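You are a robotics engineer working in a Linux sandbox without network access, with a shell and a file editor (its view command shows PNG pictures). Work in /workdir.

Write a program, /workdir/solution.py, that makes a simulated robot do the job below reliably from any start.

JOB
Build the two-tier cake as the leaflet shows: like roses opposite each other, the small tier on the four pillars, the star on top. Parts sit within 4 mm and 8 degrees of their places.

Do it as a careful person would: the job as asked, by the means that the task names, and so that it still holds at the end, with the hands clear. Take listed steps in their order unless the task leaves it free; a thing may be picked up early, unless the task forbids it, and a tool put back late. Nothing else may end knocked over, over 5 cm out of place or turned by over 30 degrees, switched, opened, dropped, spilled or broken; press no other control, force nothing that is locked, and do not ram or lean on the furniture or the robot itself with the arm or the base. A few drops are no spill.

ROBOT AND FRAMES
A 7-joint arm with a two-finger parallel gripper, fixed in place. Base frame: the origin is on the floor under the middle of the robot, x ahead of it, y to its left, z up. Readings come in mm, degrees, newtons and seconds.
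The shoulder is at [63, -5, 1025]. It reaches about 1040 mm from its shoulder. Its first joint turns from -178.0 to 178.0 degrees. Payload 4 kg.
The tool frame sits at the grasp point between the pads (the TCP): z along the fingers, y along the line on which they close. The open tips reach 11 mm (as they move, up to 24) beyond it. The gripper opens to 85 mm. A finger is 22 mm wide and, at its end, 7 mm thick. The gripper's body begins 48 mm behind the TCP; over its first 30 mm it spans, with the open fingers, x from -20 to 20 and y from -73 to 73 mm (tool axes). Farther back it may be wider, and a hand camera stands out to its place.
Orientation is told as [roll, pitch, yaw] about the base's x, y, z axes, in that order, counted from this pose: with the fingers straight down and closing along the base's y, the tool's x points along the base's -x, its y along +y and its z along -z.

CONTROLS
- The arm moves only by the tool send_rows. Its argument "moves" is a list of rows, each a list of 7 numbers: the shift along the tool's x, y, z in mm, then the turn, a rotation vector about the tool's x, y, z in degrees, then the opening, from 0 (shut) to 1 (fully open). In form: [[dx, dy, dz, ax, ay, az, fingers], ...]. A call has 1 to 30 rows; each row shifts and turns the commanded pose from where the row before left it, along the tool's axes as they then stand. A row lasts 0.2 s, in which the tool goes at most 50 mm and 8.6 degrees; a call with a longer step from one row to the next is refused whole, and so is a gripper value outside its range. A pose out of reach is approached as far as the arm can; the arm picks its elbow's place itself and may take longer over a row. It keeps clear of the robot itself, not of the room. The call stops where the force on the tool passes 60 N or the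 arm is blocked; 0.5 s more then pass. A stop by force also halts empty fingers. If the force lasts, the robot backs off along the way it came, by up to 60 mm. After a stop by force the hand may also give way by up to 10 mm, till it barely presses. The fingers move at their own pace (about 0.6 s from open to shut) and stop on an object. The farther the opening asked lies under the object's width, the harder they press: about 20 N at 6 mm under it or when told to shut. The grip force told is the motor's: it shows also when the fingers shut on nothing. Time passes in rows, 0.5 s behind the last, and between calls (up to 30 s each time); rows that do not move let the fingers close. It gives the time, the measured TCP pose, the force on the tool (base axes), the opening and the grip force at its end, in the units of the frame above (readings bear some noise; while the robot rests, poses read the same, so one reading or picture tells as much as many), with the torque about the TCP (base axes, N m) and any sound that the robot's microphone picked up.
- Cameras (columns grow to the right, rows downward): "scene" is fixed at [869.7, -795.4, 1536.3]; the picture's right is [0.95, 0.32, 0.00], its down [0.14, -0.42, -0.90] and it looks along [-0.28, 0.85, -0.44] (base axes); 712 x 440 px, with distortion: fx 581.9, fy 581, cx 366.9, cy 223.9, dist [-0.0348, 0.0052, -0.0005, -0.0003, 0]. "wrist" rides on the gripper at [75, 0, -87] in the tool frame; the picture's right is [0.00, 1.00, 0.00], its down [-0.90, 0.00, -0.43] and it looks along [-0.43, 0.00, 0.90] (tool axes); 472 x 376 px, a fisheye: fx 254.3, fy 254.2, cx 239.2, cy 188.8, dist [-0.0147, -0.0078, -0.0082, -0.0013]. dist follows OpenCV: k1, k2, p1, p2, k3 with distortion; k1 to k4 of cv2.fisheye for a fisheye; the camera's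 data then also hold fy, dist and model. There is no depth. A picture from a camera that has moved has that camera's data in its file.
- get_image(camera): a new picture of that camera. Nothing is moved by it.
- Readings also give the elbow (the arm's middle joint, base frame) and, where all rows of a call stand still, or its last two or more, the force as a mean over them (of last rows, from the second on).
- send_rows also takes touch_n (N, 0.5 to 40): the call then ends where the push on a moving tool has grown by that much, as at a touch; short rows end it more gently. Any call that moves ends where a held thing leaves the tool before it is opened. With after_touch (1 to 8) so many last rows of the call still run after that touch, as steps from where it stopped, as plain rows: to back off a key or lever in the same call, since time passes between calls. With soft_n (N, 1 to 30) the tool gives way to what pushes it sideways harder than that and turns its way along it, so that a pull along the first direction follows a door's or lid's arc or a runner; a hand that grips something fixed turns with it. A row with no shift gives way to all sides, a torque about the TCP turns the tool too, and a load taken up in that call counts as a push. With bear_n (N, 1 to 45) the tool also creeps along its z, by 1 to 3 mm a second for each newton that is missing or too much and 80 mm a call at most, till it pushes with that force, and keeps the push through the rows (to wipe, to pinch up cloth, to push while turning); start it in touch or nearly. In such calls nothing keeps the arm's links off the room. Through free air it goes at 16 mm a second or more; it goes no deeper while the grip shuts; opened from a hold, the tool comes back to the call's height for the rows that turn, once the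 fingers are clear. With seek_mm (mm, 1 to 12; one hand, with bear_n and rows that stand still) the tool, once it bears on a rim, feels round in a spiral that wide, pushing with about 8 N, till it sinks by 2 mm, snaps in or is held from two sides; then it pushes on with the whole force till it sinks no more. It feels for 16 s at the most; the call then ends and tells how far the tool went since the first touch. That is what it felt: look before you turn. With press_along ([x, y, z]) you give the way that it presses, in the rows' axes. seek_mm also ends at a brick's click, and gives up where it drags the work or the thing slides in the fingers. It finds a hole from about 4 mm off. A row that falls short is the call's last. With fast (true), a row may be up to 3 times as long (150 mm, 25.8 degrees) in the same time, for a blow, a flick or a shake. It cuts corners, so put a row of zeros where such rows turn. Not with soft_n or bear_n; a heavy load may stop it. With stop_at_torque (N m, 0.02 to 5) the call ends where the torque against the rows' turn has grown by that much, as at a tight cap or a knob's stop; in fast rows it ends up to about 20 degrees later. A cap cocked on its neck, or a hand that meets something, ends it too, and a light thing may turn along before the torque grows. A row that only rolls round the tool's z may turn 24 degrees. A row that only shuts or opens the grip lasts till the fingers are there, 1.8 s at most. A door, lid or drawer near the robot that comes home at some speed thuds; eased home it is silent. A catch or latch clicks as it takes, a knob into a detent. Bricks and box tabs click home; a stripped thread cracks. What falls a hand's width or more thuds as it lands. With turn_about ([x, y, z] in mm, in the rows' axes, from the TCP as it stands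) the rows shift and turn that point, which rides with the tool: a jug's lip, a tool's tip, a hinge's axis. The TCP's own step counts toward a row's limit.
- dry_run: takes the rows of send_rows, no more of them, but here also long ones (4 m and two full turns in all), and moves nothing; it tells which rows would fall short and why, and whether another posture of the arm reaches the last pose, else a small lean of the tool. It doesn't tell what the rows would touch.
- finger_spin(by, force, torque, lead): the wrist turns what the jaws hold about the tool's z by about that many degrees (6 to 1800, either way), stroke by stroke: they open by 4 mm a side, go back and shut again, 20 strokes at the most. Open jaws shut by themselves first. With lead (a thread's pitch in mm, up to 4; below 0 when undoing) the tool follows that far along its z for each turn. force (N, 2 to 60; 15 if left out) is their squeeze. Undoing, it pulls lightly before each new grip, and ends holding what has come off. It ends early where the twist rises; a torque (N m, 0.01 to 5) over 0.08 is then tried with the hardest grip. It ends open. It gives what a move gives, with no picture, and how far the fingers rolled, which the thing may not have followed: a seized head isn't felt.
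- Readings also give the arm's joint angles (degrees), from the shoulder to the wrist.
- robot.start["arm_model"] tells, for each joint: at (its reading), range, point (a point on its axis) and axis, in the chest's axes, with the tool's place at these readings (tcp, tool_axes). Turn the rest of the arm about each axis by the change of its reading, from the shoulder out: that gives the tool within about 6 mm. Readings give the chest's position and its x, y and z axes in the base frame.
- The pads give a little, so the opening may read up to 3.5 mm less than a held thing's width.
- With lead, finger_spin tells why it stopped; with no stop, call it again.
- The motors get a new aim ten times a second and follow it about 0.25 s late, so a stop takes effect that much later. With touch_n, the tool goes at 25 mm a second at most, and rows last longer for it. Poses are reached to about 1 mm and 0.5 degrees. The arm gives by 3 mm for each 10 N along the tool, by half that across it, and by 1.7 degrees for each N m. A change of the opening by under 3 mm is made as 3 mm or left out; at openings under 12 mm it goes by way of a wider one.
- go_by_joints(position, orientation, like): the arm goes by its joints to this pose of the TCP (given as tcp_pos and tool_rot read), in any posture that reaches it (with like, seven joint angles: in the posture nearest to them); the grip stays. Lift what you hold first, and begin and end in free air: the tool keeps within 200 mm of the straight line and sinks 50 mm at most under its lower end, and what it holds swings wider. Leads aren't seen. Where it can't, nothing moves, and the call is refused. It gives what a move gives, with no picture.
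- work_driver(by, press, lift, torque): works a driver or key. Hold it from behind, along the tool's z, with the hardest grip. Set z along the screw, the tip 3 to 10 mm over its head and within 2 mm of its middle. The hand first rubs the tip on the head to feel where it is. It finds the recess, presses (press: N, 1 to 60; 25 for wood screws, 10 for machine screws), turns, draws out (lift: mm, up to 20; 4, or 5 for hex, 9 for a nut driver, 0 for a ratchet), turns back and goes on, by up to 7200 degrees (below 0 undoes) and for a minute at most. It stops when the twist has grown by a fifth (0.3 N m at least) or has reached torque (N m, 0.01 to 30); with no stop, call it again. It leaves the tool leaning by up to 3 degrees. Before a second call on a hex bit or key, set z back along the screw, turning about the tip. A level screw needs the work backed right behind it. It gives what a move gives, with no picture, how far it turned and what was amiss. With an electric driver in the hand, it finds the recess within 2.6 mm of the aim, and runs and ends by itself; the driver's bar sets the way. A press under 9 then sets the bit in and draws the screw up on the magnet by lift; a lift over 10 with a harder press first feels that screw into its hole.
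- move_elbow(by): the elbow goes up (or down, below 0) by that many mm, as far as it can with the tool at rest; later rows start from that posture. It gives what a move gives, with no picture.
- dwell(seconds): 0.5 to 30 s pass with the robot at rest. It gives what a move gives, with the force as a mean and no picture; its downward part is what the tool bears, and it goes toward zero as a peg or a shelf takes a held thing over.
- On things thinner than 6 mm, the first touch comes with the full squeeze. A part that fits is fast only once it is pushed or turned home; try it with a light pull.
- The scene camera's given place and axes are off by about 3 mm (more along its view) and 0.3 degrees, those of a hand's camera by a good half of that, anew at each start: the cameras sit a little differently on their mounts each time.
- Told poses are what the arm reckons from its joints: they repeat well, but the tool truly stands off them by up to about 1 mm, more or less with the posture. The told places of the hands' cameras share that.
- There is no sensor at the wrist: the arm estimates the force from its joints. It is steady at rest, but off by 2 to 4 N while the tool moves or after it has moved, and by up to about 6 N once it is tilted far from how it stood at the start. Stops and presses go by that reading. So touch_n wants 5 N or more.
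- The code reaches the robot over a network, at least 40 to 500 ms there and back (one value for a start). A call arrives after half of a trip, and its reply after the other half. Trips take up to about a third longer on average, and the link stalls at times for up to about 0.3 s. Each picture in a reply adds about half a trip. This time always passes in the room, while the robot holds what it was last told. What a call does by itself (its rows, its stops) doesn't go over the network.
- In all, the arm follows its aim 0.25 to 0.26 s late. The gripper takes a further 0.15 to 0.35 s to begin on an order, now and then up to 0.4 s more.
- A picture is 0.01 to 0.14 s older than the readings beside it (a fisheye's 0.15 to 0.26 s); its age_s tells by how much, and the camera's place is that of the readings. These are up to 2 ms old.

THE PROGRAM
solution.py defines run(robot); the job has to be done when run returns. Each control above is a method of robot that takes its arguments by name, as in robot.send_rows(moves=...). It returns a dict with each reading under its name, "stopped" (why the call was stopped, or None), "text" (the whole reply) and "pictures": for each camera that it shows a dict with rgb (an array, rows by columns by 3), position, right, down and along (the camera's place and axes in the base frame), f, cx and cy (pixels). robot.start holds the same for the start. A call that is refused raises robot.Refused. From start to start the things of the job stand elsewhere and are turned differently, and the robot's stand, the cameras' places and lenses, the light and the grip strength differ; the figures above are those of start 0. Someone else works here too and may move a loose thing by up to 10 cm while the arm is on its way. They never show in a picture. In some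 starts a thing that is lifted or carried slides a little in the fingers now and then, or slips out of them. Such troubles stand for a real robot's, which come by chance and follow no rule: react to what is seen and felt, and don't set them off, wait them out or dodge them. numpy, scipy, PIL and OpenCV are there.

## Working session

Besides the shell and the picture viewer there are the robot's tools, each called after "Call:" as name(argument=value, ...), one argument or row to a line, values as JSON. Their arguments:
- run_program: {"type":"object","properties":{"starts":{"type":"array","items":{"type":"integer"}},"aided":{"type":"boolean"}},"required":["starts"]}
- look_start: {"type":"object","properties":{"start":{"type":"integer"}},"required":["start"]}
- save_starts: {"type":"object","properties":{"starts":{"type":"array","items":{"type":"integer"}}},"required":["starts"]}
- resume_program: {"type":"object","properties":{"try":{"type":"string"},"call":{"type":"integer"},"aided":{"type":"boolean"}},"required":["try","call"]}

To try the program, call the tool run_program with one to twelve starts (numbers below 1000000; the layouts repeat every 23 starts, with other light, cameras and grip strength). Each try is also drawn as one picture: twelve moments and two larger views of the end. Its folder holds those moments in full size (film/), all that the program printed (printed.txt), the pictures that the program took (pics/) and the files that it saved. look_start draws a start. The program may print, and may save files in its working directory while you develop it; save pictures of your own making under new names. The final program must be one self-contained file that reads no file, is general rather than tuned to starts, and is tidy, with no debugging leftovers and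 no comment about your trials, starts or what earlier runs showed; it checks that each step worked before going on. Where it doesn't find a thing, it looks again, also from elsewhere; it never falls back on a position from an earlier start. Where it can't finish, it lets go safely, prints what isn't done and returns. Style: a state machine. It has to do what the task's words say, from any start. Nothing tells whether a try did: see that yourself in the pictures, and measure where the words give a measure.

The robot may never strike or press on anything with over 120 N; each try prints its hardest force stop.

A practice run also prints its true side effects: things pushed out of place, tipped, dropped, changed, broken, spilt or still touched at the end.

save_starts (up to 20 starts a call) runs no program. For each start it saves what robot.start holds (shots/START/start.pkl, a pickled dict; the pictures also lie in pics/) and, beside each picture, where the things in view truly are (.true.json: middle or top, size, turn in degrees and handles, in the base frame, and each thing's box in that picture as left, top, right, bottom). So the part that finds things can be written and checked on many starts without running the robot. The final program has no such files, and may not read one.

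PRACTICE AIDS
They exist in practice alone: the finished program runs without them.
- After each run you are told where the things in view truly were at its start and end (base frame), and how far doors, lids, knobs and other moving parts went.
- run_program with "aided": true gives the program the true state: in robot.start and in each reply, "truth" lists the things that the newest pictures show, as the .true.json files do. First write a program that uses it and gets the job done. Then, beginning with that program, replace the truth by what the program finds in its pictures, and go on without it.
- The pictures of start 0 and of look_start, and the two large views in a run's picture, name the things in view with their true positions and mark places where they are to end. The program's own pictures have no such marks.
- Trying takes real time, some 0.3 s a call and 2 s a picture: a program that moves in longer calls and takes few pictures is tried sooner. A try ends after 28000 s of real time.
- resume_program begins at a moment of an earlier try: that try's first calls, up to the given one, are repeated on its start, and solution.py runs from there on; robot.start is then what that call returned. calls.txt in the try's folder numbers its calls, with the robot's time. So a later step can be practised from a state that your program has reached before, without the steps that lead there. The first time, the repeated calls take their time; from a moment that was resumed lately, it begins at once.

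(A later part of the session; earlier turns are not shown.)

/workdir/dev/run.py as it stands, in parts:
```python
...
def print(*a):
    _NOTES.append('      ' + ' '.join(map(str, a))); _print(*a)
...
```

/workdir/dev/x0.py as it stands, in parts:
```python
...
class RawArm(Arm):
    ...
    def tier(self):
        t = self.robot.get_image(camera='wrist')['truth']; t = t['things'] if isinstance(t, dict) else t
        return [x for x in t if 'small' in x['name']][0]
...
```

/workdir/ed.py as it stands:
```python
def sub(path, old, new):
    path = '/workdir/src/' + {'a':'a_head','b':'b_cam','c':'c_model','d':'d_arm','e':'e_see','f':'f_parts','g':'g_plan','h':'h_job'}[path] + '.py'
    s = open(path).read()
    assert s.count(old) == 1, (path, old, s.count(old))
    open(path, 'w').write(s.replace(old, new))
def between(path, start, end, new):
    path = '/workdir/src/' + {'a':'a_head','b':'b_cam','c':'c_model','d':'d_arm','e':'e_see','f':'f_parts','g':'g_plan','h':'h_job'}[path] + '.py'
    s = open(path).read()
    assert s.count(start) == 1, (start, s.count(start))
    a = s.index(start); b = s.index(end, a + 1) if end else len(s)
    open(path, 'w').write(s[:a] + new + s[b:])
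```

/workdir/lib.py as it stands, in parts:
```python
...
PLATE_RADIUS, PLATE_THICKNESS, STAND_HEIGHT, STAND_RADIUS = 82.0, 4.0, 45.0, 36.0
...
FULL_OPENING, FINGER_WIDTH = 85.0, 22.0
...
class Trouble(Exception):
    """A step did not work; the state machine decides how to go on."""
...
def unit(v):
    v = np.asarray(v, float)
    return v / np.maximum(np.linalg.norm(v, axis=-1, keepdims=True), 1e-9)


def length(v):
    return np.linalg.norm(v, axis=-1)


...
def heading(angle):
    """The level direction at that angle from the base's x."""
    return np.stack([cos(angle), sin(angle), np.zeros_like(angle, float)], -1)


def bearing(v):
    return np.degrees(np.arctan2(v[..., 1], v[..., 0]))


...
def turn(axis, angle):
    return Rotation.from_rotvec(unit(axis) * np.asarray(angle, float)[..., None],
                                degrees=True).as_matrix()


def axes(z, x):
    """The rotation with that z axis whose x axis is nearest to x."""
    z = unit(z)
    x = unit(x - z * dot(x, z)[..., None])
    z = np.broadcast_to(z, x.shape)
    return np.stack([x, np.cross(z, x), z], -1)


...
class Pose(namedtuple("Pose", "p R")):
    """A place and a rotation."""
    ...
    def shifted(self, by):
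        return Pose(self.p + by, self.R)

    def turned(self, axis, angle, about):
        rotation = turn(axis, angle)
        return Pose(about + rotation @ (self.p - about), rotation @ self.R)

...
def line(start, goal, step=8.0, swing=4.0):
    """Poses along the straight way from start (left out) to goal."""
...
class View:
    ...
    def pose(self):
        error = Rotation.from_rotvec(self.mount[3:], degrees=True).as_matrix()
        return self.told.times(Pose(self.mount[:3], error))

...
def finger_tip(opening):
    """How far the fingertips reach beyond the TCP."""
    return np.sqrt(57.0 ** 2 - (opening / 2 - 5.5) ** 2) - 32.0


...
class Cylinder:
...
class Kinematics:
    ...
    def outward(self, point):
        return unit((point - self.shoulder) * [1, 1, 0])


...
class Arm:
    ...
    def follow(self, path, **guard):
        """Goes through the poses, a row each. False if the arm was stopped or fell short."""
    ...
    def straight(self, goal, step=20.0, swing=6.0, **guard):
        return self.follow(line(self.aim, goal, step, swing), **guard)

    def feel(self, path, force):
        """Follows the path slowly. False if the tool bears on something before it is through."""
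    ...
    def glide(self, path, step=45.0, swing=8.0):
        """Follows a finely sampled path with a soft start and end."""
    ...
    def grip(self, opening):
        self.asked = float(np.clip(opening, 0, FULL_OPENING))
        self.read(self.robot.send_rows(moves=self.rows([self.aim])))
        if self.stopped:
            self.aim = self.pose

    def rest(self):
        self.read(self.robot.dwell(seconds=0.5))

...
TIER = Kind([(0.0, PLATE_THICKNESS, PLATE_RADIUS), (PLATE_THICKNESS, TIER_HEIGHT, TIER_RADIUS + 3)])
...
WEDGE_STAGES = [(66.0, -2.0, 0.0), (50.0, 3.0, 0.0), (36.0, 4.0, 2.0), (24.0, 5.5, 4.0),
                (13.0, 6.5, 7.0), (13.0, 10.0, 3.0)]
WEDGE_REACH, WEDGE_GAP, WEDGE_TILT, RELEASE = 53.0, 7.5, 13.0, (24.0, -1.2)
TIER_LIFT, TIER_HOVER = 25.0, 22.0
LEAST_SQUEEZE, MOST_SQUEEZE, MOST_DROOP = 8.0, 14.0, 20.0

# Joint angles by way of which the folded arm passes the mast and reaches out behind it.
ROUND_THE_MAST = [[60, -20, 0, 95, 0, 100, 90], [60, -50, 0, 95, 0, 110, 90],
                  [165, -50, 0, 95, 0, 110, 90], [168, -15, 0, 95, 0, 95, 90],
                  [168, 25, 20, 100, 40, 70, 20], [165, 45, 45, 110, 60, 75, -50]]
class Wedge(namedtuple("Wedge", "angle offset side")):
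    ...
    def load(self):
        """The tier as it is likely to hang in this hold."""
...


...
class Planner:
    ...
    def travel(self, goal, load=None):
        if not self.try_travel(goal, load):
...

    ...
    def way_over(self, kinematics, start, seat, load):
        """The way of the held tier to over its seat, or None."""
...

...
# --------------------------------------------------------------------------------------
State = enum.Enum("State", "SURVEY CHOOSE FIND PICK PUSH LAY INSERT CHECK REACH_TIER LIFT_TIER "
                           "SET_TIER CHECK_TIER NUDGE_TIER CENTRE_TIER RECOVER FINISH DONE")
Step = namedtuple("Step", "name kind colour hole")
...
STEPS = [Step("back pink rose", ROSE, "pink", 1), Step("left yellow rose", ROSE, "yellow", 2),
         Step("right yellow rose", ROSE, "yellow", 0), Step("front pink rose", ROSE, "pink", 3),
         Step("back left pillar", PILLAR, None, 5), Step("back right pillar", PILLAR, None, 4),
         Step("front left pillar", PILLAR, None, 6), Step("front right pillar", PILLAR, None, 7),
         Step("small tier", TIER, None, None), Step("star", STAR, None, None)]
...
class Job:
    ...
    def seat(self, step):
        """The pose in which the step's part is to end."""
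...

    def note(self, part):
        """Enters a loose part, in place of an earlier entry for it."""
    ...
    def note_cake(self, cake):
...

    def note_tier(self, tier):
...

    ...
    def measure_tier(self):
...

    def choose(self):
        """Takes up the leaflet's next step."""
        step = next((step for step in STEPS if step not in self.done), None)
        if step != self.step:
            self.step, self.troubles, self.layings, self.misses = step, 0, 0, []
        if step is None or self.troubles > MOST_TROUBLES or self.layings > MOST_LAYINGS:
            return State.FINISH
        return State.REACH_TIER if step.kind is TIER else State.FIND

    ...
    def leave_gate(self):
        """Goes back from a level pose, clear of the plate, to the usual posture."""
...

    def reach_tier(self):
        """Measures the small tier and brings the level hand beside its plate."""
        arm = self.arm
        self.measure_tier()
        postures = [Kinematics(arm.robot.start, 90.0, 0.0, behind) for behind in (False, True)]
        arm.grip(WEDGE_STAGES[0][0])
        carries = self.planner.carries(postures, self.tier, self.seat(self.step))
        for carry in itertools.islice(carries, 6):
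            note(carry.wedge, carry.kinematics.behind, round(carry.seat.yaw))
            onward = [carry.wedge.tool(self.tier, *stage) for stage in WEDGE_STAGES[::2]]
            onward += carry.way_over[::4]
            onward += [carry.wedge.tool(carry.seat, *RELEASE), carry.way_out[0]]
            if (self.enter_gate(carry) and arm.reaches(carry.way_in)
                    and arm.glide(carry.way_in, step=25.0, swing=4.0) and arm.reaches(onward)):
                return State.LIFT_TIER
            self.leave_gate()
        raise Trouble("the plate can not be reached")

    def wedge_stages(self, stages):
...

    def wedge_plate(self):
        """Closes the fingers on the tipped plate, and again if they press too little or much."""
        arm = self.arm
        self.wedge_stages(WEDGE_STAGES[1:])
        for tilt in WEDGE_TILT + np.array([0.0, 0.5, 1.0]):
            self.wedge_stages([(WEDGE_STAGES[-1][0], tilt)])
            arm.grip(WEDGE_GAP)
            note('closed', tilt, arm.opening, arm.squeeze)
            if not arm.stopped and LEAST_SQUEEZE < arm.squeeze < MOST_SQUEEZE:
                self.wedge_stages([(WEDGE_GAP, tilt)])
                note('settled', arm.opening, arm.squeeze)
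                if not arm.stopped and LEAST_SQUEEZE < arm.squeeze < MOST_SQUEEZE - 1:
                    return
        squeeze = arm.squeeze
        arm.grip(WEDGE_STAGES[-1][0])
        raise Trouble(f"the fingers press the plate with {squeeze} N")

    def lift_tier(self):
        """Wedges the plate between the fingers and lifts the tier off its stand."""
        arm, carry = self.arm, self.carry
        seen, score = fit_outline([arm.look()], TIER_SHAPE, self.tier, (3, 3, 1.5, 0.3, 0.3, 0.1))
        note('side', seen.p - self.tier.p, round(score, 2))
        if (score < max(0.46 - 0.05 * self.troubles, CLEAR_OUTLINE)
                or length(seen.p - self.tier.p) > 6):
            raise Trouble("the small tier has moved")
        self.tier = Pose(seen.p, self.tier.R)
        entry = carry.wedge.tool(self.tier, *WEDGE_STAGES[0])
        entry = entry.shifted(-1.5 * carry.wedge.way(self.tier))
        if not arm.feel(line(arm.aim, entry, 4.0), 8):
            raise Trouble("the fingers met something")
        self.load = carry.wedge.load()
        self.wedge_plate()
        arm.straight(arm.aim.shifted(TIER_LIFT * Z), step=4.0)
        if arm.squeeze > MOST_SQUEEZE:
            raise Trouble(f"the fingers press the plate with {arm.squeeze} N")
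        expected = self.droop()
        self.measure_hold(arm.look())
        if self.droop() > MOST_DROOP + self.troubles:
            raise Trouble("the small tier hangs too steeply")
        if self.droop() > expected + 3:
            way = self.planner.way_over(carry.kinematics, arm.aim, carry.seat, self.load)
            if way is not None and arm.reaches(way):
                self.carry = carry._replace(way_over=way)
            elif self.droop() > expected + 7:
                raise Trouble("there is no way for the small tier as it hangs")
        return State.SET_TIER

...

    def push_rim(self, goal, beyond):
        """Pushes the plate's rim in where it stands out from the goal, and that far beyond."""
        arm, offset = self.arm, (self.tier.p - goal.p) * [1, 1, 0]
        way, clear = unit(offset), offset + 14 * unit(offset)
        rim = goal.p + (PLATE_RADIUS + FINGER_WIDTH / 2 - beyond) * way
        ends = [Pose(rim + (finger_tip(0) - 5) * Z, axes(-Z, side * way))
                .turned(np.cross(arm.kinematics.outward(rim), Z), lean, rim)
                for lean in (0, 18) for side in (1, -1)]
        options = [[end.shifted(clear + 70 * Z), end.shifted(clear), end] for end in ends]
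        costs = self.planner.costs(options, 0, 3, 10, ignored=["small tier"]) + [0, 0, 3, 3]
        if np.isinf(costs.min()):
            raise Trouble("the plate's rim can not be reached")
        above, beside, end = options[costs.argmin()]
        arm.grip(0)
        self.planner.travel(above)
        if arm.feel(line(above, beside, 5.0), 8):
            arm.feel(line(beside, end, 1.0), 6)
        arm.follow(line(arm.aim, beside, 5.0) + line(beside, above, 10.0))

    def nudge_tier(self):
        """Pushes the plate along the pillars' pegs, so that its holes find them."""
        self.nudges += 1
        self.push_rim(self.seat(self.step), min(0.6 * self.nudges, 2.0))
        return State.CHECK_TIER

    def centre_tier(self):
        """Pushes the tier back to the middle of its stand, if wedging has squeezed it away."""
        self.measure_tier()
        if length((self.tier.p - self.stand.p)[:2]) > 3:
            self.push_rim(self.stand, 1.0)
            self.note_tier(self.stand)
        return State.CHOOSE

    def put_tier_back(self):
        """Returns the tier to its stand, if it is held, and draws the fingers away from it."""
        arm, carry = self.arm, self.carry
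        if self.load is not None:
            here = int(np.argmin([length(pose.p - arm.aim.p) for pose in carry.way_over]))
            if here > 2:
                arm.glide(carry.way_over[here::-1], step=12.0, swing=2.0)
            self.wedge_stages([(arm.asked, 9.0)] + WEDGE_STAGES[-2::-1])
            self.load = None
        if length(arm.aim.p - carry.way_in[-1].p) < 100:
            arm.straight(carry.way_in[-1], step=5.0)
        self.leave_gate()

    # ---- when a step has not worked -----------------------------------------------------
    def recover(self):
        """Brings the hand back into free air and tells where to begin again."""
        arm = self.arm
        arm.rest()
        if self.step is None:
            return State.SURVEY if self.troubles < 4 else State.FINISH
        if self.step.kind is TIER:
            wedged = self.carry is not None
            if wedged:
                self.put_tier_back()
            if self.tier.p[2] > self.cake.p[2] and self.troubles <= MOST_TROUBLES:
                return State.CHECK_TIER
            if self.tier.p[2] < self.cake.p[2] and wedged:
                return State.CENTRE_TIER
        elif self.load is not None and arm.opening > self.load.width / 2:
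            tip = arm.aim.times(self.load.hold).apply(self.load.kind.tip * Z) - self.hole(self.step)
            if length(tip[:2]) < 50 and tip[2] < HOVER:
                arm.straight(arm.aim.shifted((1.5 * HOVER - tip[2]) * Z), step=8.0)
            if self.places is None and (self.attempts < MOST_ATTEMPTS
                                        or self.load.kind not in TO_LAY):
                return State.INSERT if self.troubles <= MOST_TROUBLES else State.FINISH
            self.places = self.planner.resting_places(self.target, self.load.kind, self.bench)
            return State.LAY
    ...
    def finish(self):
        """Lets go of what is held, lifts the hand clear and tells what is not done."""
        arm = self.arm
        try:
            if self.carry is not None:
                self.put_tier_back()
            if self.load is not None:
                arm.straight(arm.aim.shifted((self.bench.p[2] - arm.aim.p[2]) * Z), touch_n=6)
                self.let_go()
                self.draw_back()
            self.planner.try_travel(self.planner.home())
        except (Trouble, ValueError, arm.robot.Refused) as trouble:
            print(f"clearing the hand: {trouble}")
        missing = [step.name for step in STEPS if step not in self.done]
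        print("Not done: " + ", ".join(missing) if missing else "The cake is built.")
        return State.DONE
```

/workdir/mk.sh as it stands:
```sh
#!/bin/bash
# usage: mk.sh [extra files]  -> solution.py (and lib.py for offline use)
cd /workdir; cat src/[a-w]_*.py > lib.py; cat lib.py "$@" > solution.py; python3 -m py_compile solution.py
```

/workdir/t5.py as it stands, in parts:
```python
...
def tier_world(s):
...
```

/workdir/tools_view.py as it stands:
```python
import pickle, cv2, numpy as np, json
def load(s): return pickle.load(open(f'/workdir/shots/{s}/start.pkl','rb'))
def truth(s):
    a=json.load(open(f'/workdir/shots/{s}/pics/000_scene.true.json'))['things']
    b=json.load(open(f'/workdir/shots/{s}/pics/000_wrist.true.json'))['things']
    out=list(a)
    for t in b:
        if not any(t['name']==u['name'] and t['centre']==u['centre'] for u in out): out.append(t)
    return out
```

Call:
resume_program(
  try="067_start71",
  call=422,
  aided=true,
)

```text
start 71: the program ran to its end; ended at 1132 s after 312 calls; force stops 0; side effects: none; picture: runs/070_start71/film.png
truly, at the start (base frame, mm): large cake tier middle [391.0, 418.0, 891.0], turned -50.0 degrees; small cake tier middle [185.0, 574.0, 921.0], turned -45.0 degrees; cake pillar middle [488.0, 272.0, 920.0], turned -45.0 degrees; pink sugar rose middle [634.0, 316.0, 863.0], turned -101.0 degrees; cake pillar middle [525.0, 235.0, 920.0], turned -45.0 degrees; pink sugar rose middle [759.0, 244.0, 863.0], turned -104.0 degrees; cake pillar middle [611.0, 151.0, 920.0], turned -45.0 degrees; yellow sugar rose middle [564.0, 66.0, 863.0], turned 29.0 degrees; cake pillar middle [646.0, 113.0, 920.0], turned -45.0 degrees; yellow sugar rose middle [587.0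, 361.0, 859.0], turned -36.0 degrees; star topper middle [567.0, 191.0, 904.0], turned -45.0 degrees; fountain auger middle [663.0, 26.0, 928.0], turned -45.0 degrees; cake leaflet middle [667.0, 537.0, 983.0], turned -37.0 degrees
truly, at the end (base frame, mm): large cake tier middle [392.0, 418.0, 891.0], turned -49.0 degrees; small cake tier middle [192.0, 589.0, 921.0], turned -34.0 degrees; cake pillar middle [397.0, 484.0, 927.0], turned -25.0 degrees; pink sugar rose middle [451.0, 468.0, 926.0], turned -148.0 degrees; cake pillar middle [458.0, 413.0, 927.0], turned -22.0 degrees; pink sugar rose middle [333.0, 367.0, 926.0], turned -140.0 degrees; cake pillar middle [326.0, 423.0, 927.0], turned 50.0 degrees; yellow sugar rose middle [443.0, 359.0, 926.0], turned -68.0 degrees; cake pillar middle [386.0, 352.0, 927.0], turned -81.0 degrees; yellow sugar rose middle [341.0, 477.0, 926.0], turned -167.0 degrees; star topper middle [567.0, 191.0, 904.0], turned -45.0 degrees; thumb nut middle [-32.0, 668.0, 745.0], turned 45.0 degrees; stamp frame middle [-46.0, 781.0, 755.0], turned 45.0 degrees
Wedge(angle=np.float64(-75.2), offset=45, side=np.float64(1.0)) 44.9 [1.1 0.  0.2]
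(13, 13, 7.5) 0 9.7/4 9.7/3 11.3/9 11.3/9 11.5/9 t20 d-3 8.7/4
(13, 13, 7.5) 4 9.2/5 9.2/4 12.0/10 12.0/9 12.0/10 t24 d-3 8.7/4
(13, 13, 6.5) 8 8.7/10 8.7/9 8.7/10 8.7/10 8.7/10 t14 d3 8.7/10
(13, 13, 7.5) -1 9.7/5 9.7/5 11.5/9 11.5/8 12.0/9 t21 d-1 9.7/5
(13, 13, 7.5) 3 9.2/9 8.7/9 9.7/10 9.7/10 9.7/10 t17 d2 8.7/9
(13, 13, 6.5) 1 8.7/10 8.7/10 8.7/10 8.7/11 8.7/10 t15 d3 8.7/10
(13, 13, 7.5) 0 9.9/6 9.9/5 11.5/9 11.5/9 11.5/9 t21 d-1 9.7/6
(13, 13, 7.5) 4 9.7/9 9.2/9 9.9/9 9.9/9 9.9/10 t17 d2 9.2/8
(13, 13, 6.5) 1 9.9/8 9.7/7 10.8/10 10.8/10 10.8/10 t19 d-0 9.7/8
(13, 13, 7.5) 4 9.2/5 8.7/4 11.5/10 12.0/9 10.8/8 t31 d-2 8.5/3
off [ 7. 15.  0.]
```

```bash
cd /workdir && for d in runs/05[0-3]_* runs/06[5-9]_* runs/070*; do echo "$d $(stat -c %y $d/solution.py | cut -c9-19) $(stat -c %y $d/film.png | cut -c9-19) $(tail -1 $d/calls.txt)"; done; sed -n '/^    def plan_pick(self, pose)/,/^    def check(self)/p' src/h_job.py
```

```text
runs/050_start19 29 06:23:59 01 00:00:00 400 712.6 s send_rows
runs/051_start46 29 06:30:55 01 00:00:00 470 752.4 s send_rows
runs/051_start49 29 06:30:48 01 00:00:00 540 802.8 s send_rows
runs/051_start50 29 06:29:34 01 00:00:00 461 902.8 s send_rows
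runs/051_start52 29 06:29:35 01 00:00:00 470 751.4 s send_rows
runs/051_start53 29 06:29:31 01 00:00:00 487 872.4 s send_rows
runs/051_start58 29 06:29:34 01 00:00:00 554 995.3 s send_rows
runs/051_start60 29 06:30:15 01 00:00:00 583 934.2 s send_rows
runs/051_start61 29 06:30:14 01 00:00:00 483 924.3 s send_rows
runs/051_start67 29 06:30:10 01 00:00:00 318 642.6 s send_rows
runs/051_start68 29 06:30:16 01 00:00:00 458 746.1 s send_rows
runs/052_start113 29 07:40:27 01 00:00:00 504 802.3 s send_rows
runs/052_start67 29 07:40:29 01 00:00:00 522 909.7 s send_rows
runs/052_start90 29 07:40:27 01 00:00:00 521 1036.4 s send_rows
runs/053_start47 29 08:38:24 01 00:00:00 464 850.2 s send_rows
runs/053_start48 29 08:39:20 01 00:00:00 509 966.0 s send_rows
runs/053_start51 29 08:39:21 01 00:00:00 956 1942.7 s send_rows
runs/053_start54 29 08:38:27 01 00:00:00 510 870.9 s send_rows
runs/053_start55 29 08:38:55 01 00:00:00 462 775.6 s send_rows
runs/053_start56 29 08:38:54 01 00:00:00 611 848.4 s send_rows
runs/053_start57 29 08:39:26 01 00:00:00 450 749.6 s send_rows
runs/053_start59 29 08:38:27 01 00:00:00 448 714.1 s send_rows
runs/053_start62 29 08:38:51 01 00:00:00 444 775.4 s send_rows
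runs/053_start63 29 08:39:23 01 00:00:00 526 1028.6 s send_rows
runs/053_start64 29 08:38:54 01 00:00:00 449 711.9 s send_rows
runs/053_start65 29 08:38:27 01 00:00:00 531 912.1 s send_rows
runs/065_start51 29 15:58:33 01 00:00:00 907 1207.5 s get_image
runs/066_start51 29 16:26:26 01 00:00:00 322 565.0 s send_rows
runs/066_start54 29 16:26:31 01 00:00:00 308 541.5 s send_rows
runs/066_start63 29 16:26:32 01 00:00:00 432 899.5 s send_rows
runs/067_start66 29 17:09:56 01 00:00:00 653 1111.7 s send_rows
runs/067_start71 29 17:09:28 01 00:00:00 1032 1842.5 s send_rows
runs/067_start74 29 17:09:28 01 00:00:00 653 1232.6 s send_rows
runs/067_start77 29 17:09:28 01 00:00:00 531 812.1 s send_rows
runs/067_start81 29 17:09:24 01 00:00:00 562 930.8 s send_rows
runs/067_start88 29 17:10:05 01 00:00:00 808 1266.0 s send_rows
runs/068_start71 29 18:52:53 01 00:00:00 465 747.0 s get_image
runs/069_start71 29 19:28:29 01 00:00:00 1396 1900.7 s send_rows
runs/070_start71 29 20:34:03 01 00:00:00 734 1131.6 s get_image
    def plan_pick(self, pose):
        """The Pick for the target in that pose: to insert it, or else to lay it down."""
        planner, name, kind = self.planner, self.target, self.step.kind
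        plan = Pick(*planner.plan_pick(name, pose, TO_INSERT[kind],
                                       lambda load: self.insert_options(load)[1].min()), None)
        if kind in TO_LAY and plan.cost > 3.5 + 1.5 * self.layings:
            places = planner.resting_places(name, kind, self.bench)
            choices = [load._replace(cost=load.cost + 2.5 * self.misses.count(load.opening))
                       for load in TO_LAY[kind]]
            other = Pick(*planner.plan_pick(name, pose, choices, lambda load: planner.lay_options(
                name, load, places[:12] + places[12::8])[1].min()), places)
            plan = min(plan, other, key=lambda plan: plan.cost)
        return plan

    def plan_push(self, cost):
        """A Push that makes the target, a rose on the counter, cheaper to take; or None."""
        kind, _, pose = self.parts[self.target]
        if kind is not ROSE or pose.p[2] > self.bench.p[2] + RACK_HEIGHT or self.layings > 3:
            return None
        push = self.planner.plan_push(self.target, pose)
        if push is None or self.plan_pick(pose.shifted(push.shift)).cost > cost - 1:
            return None
        return push

    def pick(self):
        """Makes sure that the part is still there, takes it and lifts it."""
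        arm, part = self.arm, self.parts[self.target]
        cost, grasp, load, self.places = self.plan_pick(part.pose)
        self.planned_push = self.plan_push(cost) if cost > AWKWARD else None
        if self.planned_push is not None:
            return State.PUSH
        if grasp is None:
            self.target = self.candidates()[-1]
            raise Trouble("the part can not be reached")
        note('cost', round(cost, 1), load.width, load.opening)
        arm.grip(load.opening)
        self.planner.travel(grasp.shifted(-APPROACH * grasp.axis))
        if not self.shows(part, arm.look()):
            raise Trouble("the part has moved")
        self.misses.append(load.opening)
        if not arm.feel(line(arm.aim, grasp, 5.0), 8):
            raise Trouble("the fingers met something")
        for asked in (max(load.width - 7, 0), 0):
            arm.grip(asked)
            if not max(asked + 1.5, 0.58 * load.width) < arm.opening < 1.42 * load.width:
                raise Trouble(f"the fingers shut to {arm.opening} mm")
        self.load, self.attempts = load.squared(), 0
        self.forget(self.target)
        arm.straight(arm.aim.shifted(lift(grasp, load)), step=8.0)
        self.check_load()
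        self.misses.pop()
        return State.INSERT if self.places is None else State.LAY

    def push(self):
        """Pushes the target along the counter with the shut fingers."""
        arm, part, (behind, stroke, shift) = self.arm, self.parts[self.target], self.planned_push
        arm.grip(0)
        self.planner.travel(behind.shifted(-APPROACH * behind.axis))
        if not self.shows(part, arm.look()):
            raise Trouble("the part has moved")
        if not arm.feel(line(arm.aim, behind, 5.0), 8):
            raise Trouble("the fingers met something")
        arm.feel(line(behind, behind.shifted(stroke), 4.0), 8)
        short = min(length(behind.p + stroke - arm.aim.p), length(shift))
        pushed = part.pose.shifted(shift - short * unit(shift))
        arm.straight(arm.aim.shifted(-5 * unit(stroke)))
        self.draw_back()
        self.forget(self.target)
        self.target, self.layings = self.note(part._replace(pose=pushed)), self.layings + 1
        return State.CHOOSE

    def shows(self, part, view):
        """Whether the view bears out the part's pose. A missing pillar or star is forgotten."""
        if part.kind is ROSE:
            return self.rose_shows(self.target, view)
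        socket = part.pose.apply((part.kind.tip - SOCKET_DEPTH) * Z)
        _, score = fit_outline([view], part.kind.shape, part.pose, (2, 2, 0.5, 1.5, 1.5, 3),
                               floor=socket[2])
        note('there', round(score, 2), dark_spot(view, socket, HOLE_SIZE[part.kind]))
        if score < CLEAR_OUTLINE and dark_spot(view, socket, HOLE_SIZE[part.kind]) is not None:
            self.lost_at = part.pose.p
            self.forget(self.target)
        return self.target in self.parts

    def check_load(self):
        if self.arm.opening < self.load.width / 2:
            raise Trouble("the part has left the fingers")

    def let_go(self):
        self.arm.grip(self.load.opening)
        self.load = None

    def draw_back(self):
        self.arm.straight(self.arm.aim.shifted(-APPROACH * self.arm.aim.axis), step=10.0)

    def lay(self):
        """Puts the part down where it can be taken up better."""
        arm, load = self.arm, self.load
        tools, costs = self.planner.lay_options(self.target, load, self.places)
        if np.isinf(costs.min()):
            raise Trouble("there is no place to put the part down")
        tool = tools[costs.argmin()]
        self.planner.travel(tool.shifted(0.7 * lift(tool, load)), load)
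        self.check_load()
        arm.feel(line(arm.aim, tool, 5.0), 6)
        self.let_go()
        self.draw_back()
        self.target = self.note(Part(load.kind, self.step.colour, tool.times(load.hold)))
        self.layings += 1
        return State.CHOOSE

    def insert_options(self, load):
        return self.planner.insert_options(load, self.hole(self.step), GUIDED[load.kind],
                                           self.cake.R[:, 0])

    def held_part(self, view, hole):
        """The pose of the part in the hand, over that hole."""
        kind, guess = self.load.kind, view.tool.times(self.load.hold)
        icing = (hole, TIER_RADIUS - 8) if kind is STAR else (self.cake.p, CAKE_RADIUS - 8)
        part = held_rose(view, guess) if kind is ROSE \
            else swung_to(guess, kind, view.eye, held_tip(view, kind, guess, hole, icing))
        if part is None:
            raise Trouble("the part's tip does not show")
        return part

    def insert_tool(self, hole):
        """The tool pose for the hole, best with icing behind the tip; another at each attempt."""
        tools, costs = self.insert_options(self.load)
        if np.isinf(costs.min()):
            raise Trouble("the hole can not be reached with this hold")
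        sights = unit([(hole - tool.apply(self.arm.camera.p)) * [1, 1, 0] for tool in tools])
        outward = np.maximum(sights @ unit(hole - self.cake.p), 0) * (self.load.kind is PILLAR)
        detours = np.abs(self.planner.detours(tools) - 0.3 * (self.attempts % 3))
        best = (costs + 0.5 * outward + detours / (1 if self.attempts else 3)).argmin()
        return tools[best], sights[best]

    def insert(self):
        """Guides the tip into its hole along the line of sight, lowers the part and lets go."""
        arm, kind, hole = self.arm, self.step.kind, self.hole(self.step)
        try:
            tool, sight = self.insert_tool(hole)
        finally:
            self.attempts += 1
        across = tool.times(self.load.hold).R[:, 0]
        hover = HOVER * Z + ((18 if kind is PILLAR else 11) - 6 * (self.attempts % 2)) * sight
        self.planner.travel(tool.shifted(hover), self.load)
        for _ in range(4):
            self.check_load()
            view = arm.look()
            hole = dark_spot(view, hole, HOLE_SIZE[kind], 5.0)
            if hole is None:
                self.relocate_cake()
                raise Trouble("the hole is not where it was")
            part = self.held_part(view, hole)
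            note('tilt', angle_between(part.axis, -Z).round(1), 'hole', hole - self.hole(self.step))
            if angle_between(part.axis, -Z) < 130 / kind.tip:
                break
            tool = upright(kind, hole, across).times(part.inverse()).times(view.tool)
            arm.straight(tool.shifted(hover), step=8.0, swing=3.0)
        else:
            raise Trouble("the part does not come upright")

        tip = part.apply(kind.tip * Z)
        mouth, sight = arm.aim.shifted(hole - tip), unit(tip - view.eye)
        path = line(arm.aim, mouth.shifted(-9 * sight), 5.0)
        path += line(path[-1], mouth.shifted(2.5 * sight), 2.5) + [mouth.shifted(2.5 * sight)]
        path += line(path[-1], mouth.shifted(-7 * Z), 2.0)
        path += line(path[-1], mouth.shifted(-GUIDED[kind] * Z), 4.0)
        arm.feel(path, 5)
        self.check_load()
        note('depth', round(mouth.p[2] - arm.pose.p[2], 1))
        if mouth.p[2] - arm.pose.p[2] < ENTERED:
            raise Trouble("the part does not go into its hole")
        if kind is ROSE:
            shown = stem_area(arm.look(), arm.aim.times(self.load.hold)) / stem_area(view, part)
            note('stem', round(shown, 2))
            if shown > 0.85:
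                self.attempts = MOST_ATTEMPTS
                raise Trouble("the stem has missed its hole")
        self.let_go()
        return State.CHECK

    def relocate_cake(self):
        """Looks whether the large tier still stands where it stood."""
        for view in self.look_round(self.cake.p, 330, 60, 2):
            cake = find_cake(view, self.cake.p[2], self.cake.yaw)
            if cake is not None and length(cake.p - self.cake.p) > 3:
                self.note_cake(cake)

    def seated_part(self, views, seat):
        """The pose of the step's part, standing in its hole at or over its seat; or None."""
        kind = self.step.kind
        if kind is ROSE:
            return standing_rose(views, self.step.colour, seat)
        doubt = (1, 1, 6, 1.5, 1.5, 6 if kind is STAR else 0.1)
        part, score = fit_outline(views, kind.shape, seat, doubt, floor=self.hole(self.step)[2])
        note('score', round(score, 2))
        return part if score > (CLEAR_OUTLINE if len(views) == 1 else FAINT_OUTLINE) else None

    def check(self):
```

```bash
cd /workdir && cat ed.py && python3 - <<'EOF'
from ed import *
sub('g', """TIER_LIFT, TIER_HOVER = 25.0, 22.0
LEAST_SQUEEZE, MOST_SQUEEZE, MOST_DROOP = 8.0, 14.0, 20.0
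""", """TIER_LIFT, TIER_HOVER = 25.0, 22.0
TIER_SLIP = 4.5                     # how far the plate slides from the hand while it is tipped
MOST_SQUEEZE, MOST_DROOP = 14.0, 20.0
# The fingers act like a spring (N per mm). A firm wedge would shut to FIRM_GAP without the plate.
FINGER_SPRING, FIRM_GAP = 2.4, 6.3
""")
between('h', "    def wedge_plate(self):", "    def lift_tier(self):", '''    def wedge_plate(self):
        """Closes the fingers on the tipped plate, and again if they press too little or much."""
        arm = self.arm
        self.wedge_stages(WEDGE_STAGES[1:])
        for tilt in (WEDGE_TILT, WEDGE_TILT + 1.5):
            self.wedge_stages([(WEDGE_STAGES[-1][0], tilt)])
            arm.grip(WEDGE_GAP)
            note('closed', tilt, arm.opening, arm.squeeze)
            if not arm.stopped and arm.squeeze < MOST_SQUEEZE:
                arm.rest()
                note('settled', arm.opening, arm.squeeze)
                if FINGER_SPRING * (arm.opening - FIRM_GAP) < arm.squeeze < MOST_SQUEEZE:
                    return
        raise Trouble(f"the fingers press the plate with {arm.squeeze} N")

''')
between('h', "    def push_rim(self, goal, beyond):", "    # ---- when a step has not worked", '''    def push_rim(self, goal, beyond):
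        """Pushes the plate's rim in where it stands out from the goal, and that far beyond.

        Where there is no room for that, it pushes askew. False if there is none at all."""
        arm, offset = self.arm, (self.tier.p - goal.p) * [1, 1, 0]
        options, extras = [], []
        for skew, lean, side in itertools.product((0, 25, -25, 50, -50), (0, 18), (1, -1)):
            way = turn(Z, skew) @ unit(offset)
            clear = (offset @ way + 14) * way
            rim = goal.p + offset - clear + (PLATE_RADIUS + FINGER_WIDTH / 2 + 14 - beyond) * way
            end = Pose(rim + (finger_tip(0) - 5) * Z, axes(-Z, side * way)).turned(
                np.cross(arm.kinematics.outward(rim), Z), lean, rim)
            options.append([end.shifted(clear + 70 * Z), end.shifted(clear), end])
            extras.append(lean / 6 + abs(skew) / 4)
        costs = self.planner.costs(options, 0, 3, 10, ignored=["small tier"]) + extras
        if np.isinf(costs.min()):
            return False
        above, beside, end = options[costs.argmin()]
        arm.grip(0)
        self.planner.travel(above)
        if arm.feel(line(above, beside, 5.0), 8):
            arm.feel(line(beside, end, 1.0), 6)
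        arm.follow(line(arm.aim, beside, 5.0) + line(beside, above, 10.0))
        return True

    def nudge_tier(self):
        """Pushes the plate along the pillars' pegs, so that its holes find them."""
        self.nudges += 1
        if not self.push_rim(self.seat(self.step), min(0.6 * self.nudges, 2.0)):
            raise Trouble("the plate's rim can not be reached")
        return State.CHECK_TIER

    def put_tier_back(self):
        """Draws the tier, if it is held, to its stand's middle and takes the fingers from it."""
        arm, carry = self.arm, self.carry
        if self.load is not None:
            here = int(np.argmin([length(pose.p - arm.aim.p) for pose in carry.way_over]))
            if here > 2:
                arm.glide(carry.way_over[here::-1], step=12.0, swing=2.0)
            offset = (self.tier.p - self.stand.p) * [1, 1, 0]
            self.tier = self.tier.shifted(-offset - TIER_SLIP * carry.wedge.way(self.tier))
            self.wedge_stages([(arm.asked, WEDGE_TILT + 3), (arm.asked, 9.0)]
                              + WEDGE_STAGES[-2::-1])
            self.load = None
        if length(arm.aim.p - carry.way_in[-1].p) < 100:
            arm.straight(carry.way_in[-1], step=5.0)
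        self.leave_gate()

''')
sub('h', '''    def reach_tier(self):
        """Measures the small tier and brings the level hand beside its plate."""
        arm = self.arm
        self.measure_tier()
''', '''    def centre_tier(self):
        """Measures the small tier, and pushes it to its stand's middle if wedging has moved it."""
        self.measure_tier()
        for _ in range(3):
            if length((self.tier.p - self.stand.p)[:2]) < 4 or not self.push_rim(self.stand, 1.0):
                break
            self.measure_tier()
        return State.REACH_TIER

    def reach_tier(self):
        """Brings the level hand beside the small tier's plate."""
        arm = self.arm
''')
sub('h', "return State.REACH_TIER if step.kind is TIER else State.FIND", "return State.CENTRE_TIER if step.kind is TIER else State.FIND")
sub('h', '''            wedged = self.carry is not None
            if wedged:
                self.put_tier_back()
''', '''            if self.carry is not None:
                self.put_tier_back()
''')
sub('h', '''            if self.tier.p[2] < self.cake.p[2] and wedged:
                return State.CENTRE_TIER
''', '')
sub('h', '''"SURVEY CHOOSE FIND PICK PUSH LAY INSERT CHECK REACH_TIER LIFT_TIER "
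                           "SET_TIER CHECK_TIER NUDGE_TIER CENTRE_TIER RECOVER FINISH DONE")''', '''"SURVEY CHOOSE FIND PICK PUSH LAY INSERT CHECK CENTRE_TIER REACH_TIER "
                           "LIFT_TIER SET_TIER CHECK_TIER NUDGE_TIER RECOVER FINISH DONE")''')
EOF
cat t64.py; cat t5.py | head -40
```

```text
def sub(path, old, new):
    path = '/workdir/src/' + {'a':'a_head','b':'b_cam','c':'c_model','d':'d_arm','e':'e_see','f':'f_parts','g':'g_plan','h':'h_job'}[path] + '.py'
    s = open(path).read()
    assert s.count(old) == 1, (path, old, s.count(old))
    open(path, 'w').write(s.replace(old, new))
def between(path, start, end, new):
    path = '/workdir/src/' + {'a':'a_head','b':'b_cam','c':'c_model','d':'d_arm','e':'e_see','f':'f_parts','g':'g_plan','h':'h_job'}[path] + '.py'
    s = open(path).read()
    assert s.count(start) == 1, (start, s.count(start))
    a = s.index(start); b = s.index(end, a + 1) if end else len(s)
    open(path, 'w').write(s[:a] + new + s[b:])
from t5 import *
for s in range(23):
    P,B,cake,tier=tier_world(s); P.things['stand']=[Cylinder(tier.p,Z,40,-45,0)]; out=''; least=99
    for a in range(0,360,30):
        way=heading(np.float64(a)); clear=20*way; rim=tier.p+92*way
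        ends=[Pose(rim+(finger_tip(0)-5)*Z,axes(-Z,side*way)).turned(np.cross(P.kinematics.outward(rim),Z),lean,rim) for lean in (0,18) for side in (1,-1)]
        options=[[e.shifted(clear+70*Z),e.shifted(clear),e] for e in ends]
        c=P.costs(options,0,3,10,ignored=['small tier'])+[0,0,3,3]
        out+='-' if np.isinf(c.min()) else 'uull'[c.argmin()]
        least=min(least,clearance(P.things['small tier'][1:],*stacked(ends),hand_spheres(0)).min())
    print(s,out,round(least),ends[2].axis@P.kinematics.outward(rim)>0,end=' | ')
from offline import *
from tools_view import truth, load
import time,sys
class Fake:
    def __init__(s,st): s.start=st
def world(s):
    T=truth(s); st=[t for t in T if 'star' in t['name']][0]; B=level_pose(*st['centre'][:2],850,-45)
    arm=Arm(Fake(load(s))); P=Planner(arm); arm.aim=P.home()
    P.things['mast']=[Cylinder(np.r_[MAST,0],Z,MAST_RADIUS,0,2000)]; P.things.update(fixtures(B)); L=[t for t in T if 'large' in t['name']]
    cake=nearest_quarter(level_pose(*L[0]['centre'][:2],932,L[0]['yaw']),-45)
    P.things['cake']=cake_solids(cake); P.things['leaflet']=leaflet_solids(leaflet_frame(B,-280,max(215,B.local(cake.p)[1]+140),0))
    tier=Pose(B.apply([-541,0,45]),B.R); P.things['tier']=TIER.solids(tier)
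    for i,(x,y) in enumerate(RACK_PILLAR_SOCKETS): P.things['p%d'%i]=PILLAR.solids(upright(PILLAR,B.apply([x,y,5])))
    P.things['star']=STAR.solids(upright(STAR,B.apply([0,0,5]),B.R[:,0]))
    R=[]
    for t in T:
        if 'rose' in t['name']:
            ax=heading(t['yaw']+90)*sin(t['tilt'])-Z*cos(t['tilt']); c=np.array(t['centre'])
            if 60<t['tilt']<80: c[2]+=2
            R.append((t['name'][0],Pose(c-15.5*ax,axes(ax,Z+.01*X)))); P.things['r%d'%(len(R)-1)]=ROSE.solids(R[-1][1])
    if s==7: R.append(('p',Pose(B.apply([120,31+4,13]),axes(heading(113.),Z)))); P.things['r3']=ROSE.solids(R[-1][1])
    return P,B,cake,tier,R
if __name__=='__main__':
  sl=lambda l:np.degrees(np.arctan2(l.hold.R[0,2],l.hold.R[2,2])).round()
  for s in map(int,sys.argv[1:]) if len(sys.argv)>1 else range(23):
    P,B,cake,tier,R=world(s); t0=time.time(); out=[]
    for i,(c,r) in enumerate(R):
        n='r%d'%i; hole=cake.apply(CAKE_HOLES[0 if c=='y' else 1])
        pl=P.plan_pick(n,r,TO_INSERT[ROSE],lambda l:P.insert_options(l,hole,20,X)[1].min())
        if pl is not None and pl[0]<3.5: out.append('%s direct %d %.1f'%(c,sl(pl[2]),pl[0])); continue
        places=P.resting_places(n,ROSE,B)
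        pl=P.plan_pick(n,r,TO_LAY[ROSE],lambda l:P.lay_options(n,l,places[:12]+places[12::8])[1].min())
        if pl is None: out.append(c+' NONE %s'%B.local(r.p)); continue
        t,co=P.lay_options(n,pl[2].squared(),places); k=co.argmin(); q=places[k//2][1]
        out.append('%s lay %d/%d d%d w%d %.1f>(%d,%d,a%d %.1f)'%(c,angle_between(pl[2].hold.axis,Z),np.degrees(np.arcsin(pl[2].hold.axis[1])).round(),pl[2].hold.apply([0,0,28*(pl[2].width==5)])[2],pl[2].width,pl[0],*B.local(q.p)[:2],wrap(bearing(q.axis)+45),places[k//2][0]))
    print('%2d'%s,' | '.join(out),'t%.0f'%(time.time()-t0),flush=True)
def tier_world(s):
    P,B,cake,tier,R=world(s)
    for k in list(P.things):
        if k[0] in 'rp' and k!='rack': del P.things[k]
```

```bash
cd /workdir && python3 - <<'EOF'
from ed import *
sub('h', '''            clear = (offset @ way + 14) * way
            rim = goal.p + offset - clear + (PLATE_RADIUS + FINGER_WIDTH / 2 + 14 - beyond) * way
''', '''            stroke, clear = offset @ way + beyond, (offset @ way + 14) * way
            rim = goal.p + offset + (PLATE_RADIUS + FINGER_WIDTH / 2 - stroke) * way
''')
EOF
./mk.sh; sed -n 40,60p t5.py; cat > t65.py <<'EOF'
from t5 import *
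import pickle
for run in ('053_start65','053_start63','053_start51','053_start48','051_start61'):
    J=pickle.load(open('runs/%s/job.pkl'%run,'rb')); s=int(run.split('start')[1])%23
    P,B,cake,tier=tier_world(s)
    job=Job.__new__(Job); job.arm=P.arm; job.planner=P; job.things=P.things; job.done=STEPS[:8]
    for k in list(P.things):
        if k not in ('mast','counter','rack','side table','shelf','fountain kit','leaflet','small tier'): del P.things[k]
    job.note_cake(Pose(*J['cake'])); P.things['stand']=[Cylinder(tier.p,Z,40,-45,0)]
    class Stop(Exception): pass
    def grip(o): raise Stop
    P.arm.grip=grip
    _c=P.costs
    def costs(*a,**k):
        global last; last=_c(*a,**k); return last
    P.costs=costs; out=[]
    for a in range(0,360,20):
        job.note_tier(tier.shifted(8*heading(np.float64(a))))
        try: job.push_rim(tier,1.0); out.append('--')
        except Stop: out.append(str((0,25,-25,50,-50)[np.flatnonzero(np.isfinite(last))[0]//4]))
    print(run,round(bearing(job.cake.p-tier.p)),round(length((job.cake.p-tier.p)[:2])),' '.join(out))
EOF
python3 t65.py
```

```text
        if k[0] in 'rp' and k!='rack': del P.things[k]
    P.things['small tier']=P.things.pop('tier')
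    for i,h in enumerate(cake.apply(CAKE_HOLES)):
        k=ROSE if i<4 else PILLAR
        P.things['s%d'%i]=k.solids(upright(k,h-SEATED[k]*Z))
    return P,B,cake,tier
053_start65 -31 236 0 0 0 0 0 0 0 0 0 0 0 0 0 0 0 0 -25 25
053_start63 -34 237 0 0 0 0 0 0 0 0 0 0 0 0 0 0 0 0 0 0
053_start51 -37 254 0 0 0 0 0 0 0 0 0 0 0 0 0 0 0 0 0 0
053_start48 -37 258 0 0 0 0 0 0 0 0 0 0 0 0 0 0 0 0 0 0
051_start61 -31 254 0 0 0 0 0 0 0 0 0 0 0 0 0 0 0 0 0 0
```

```bash
cd /workdir && ./mk.sh dev/hooks.py dev/run.py && cp -r src src_071
```

```text
(no output)
```

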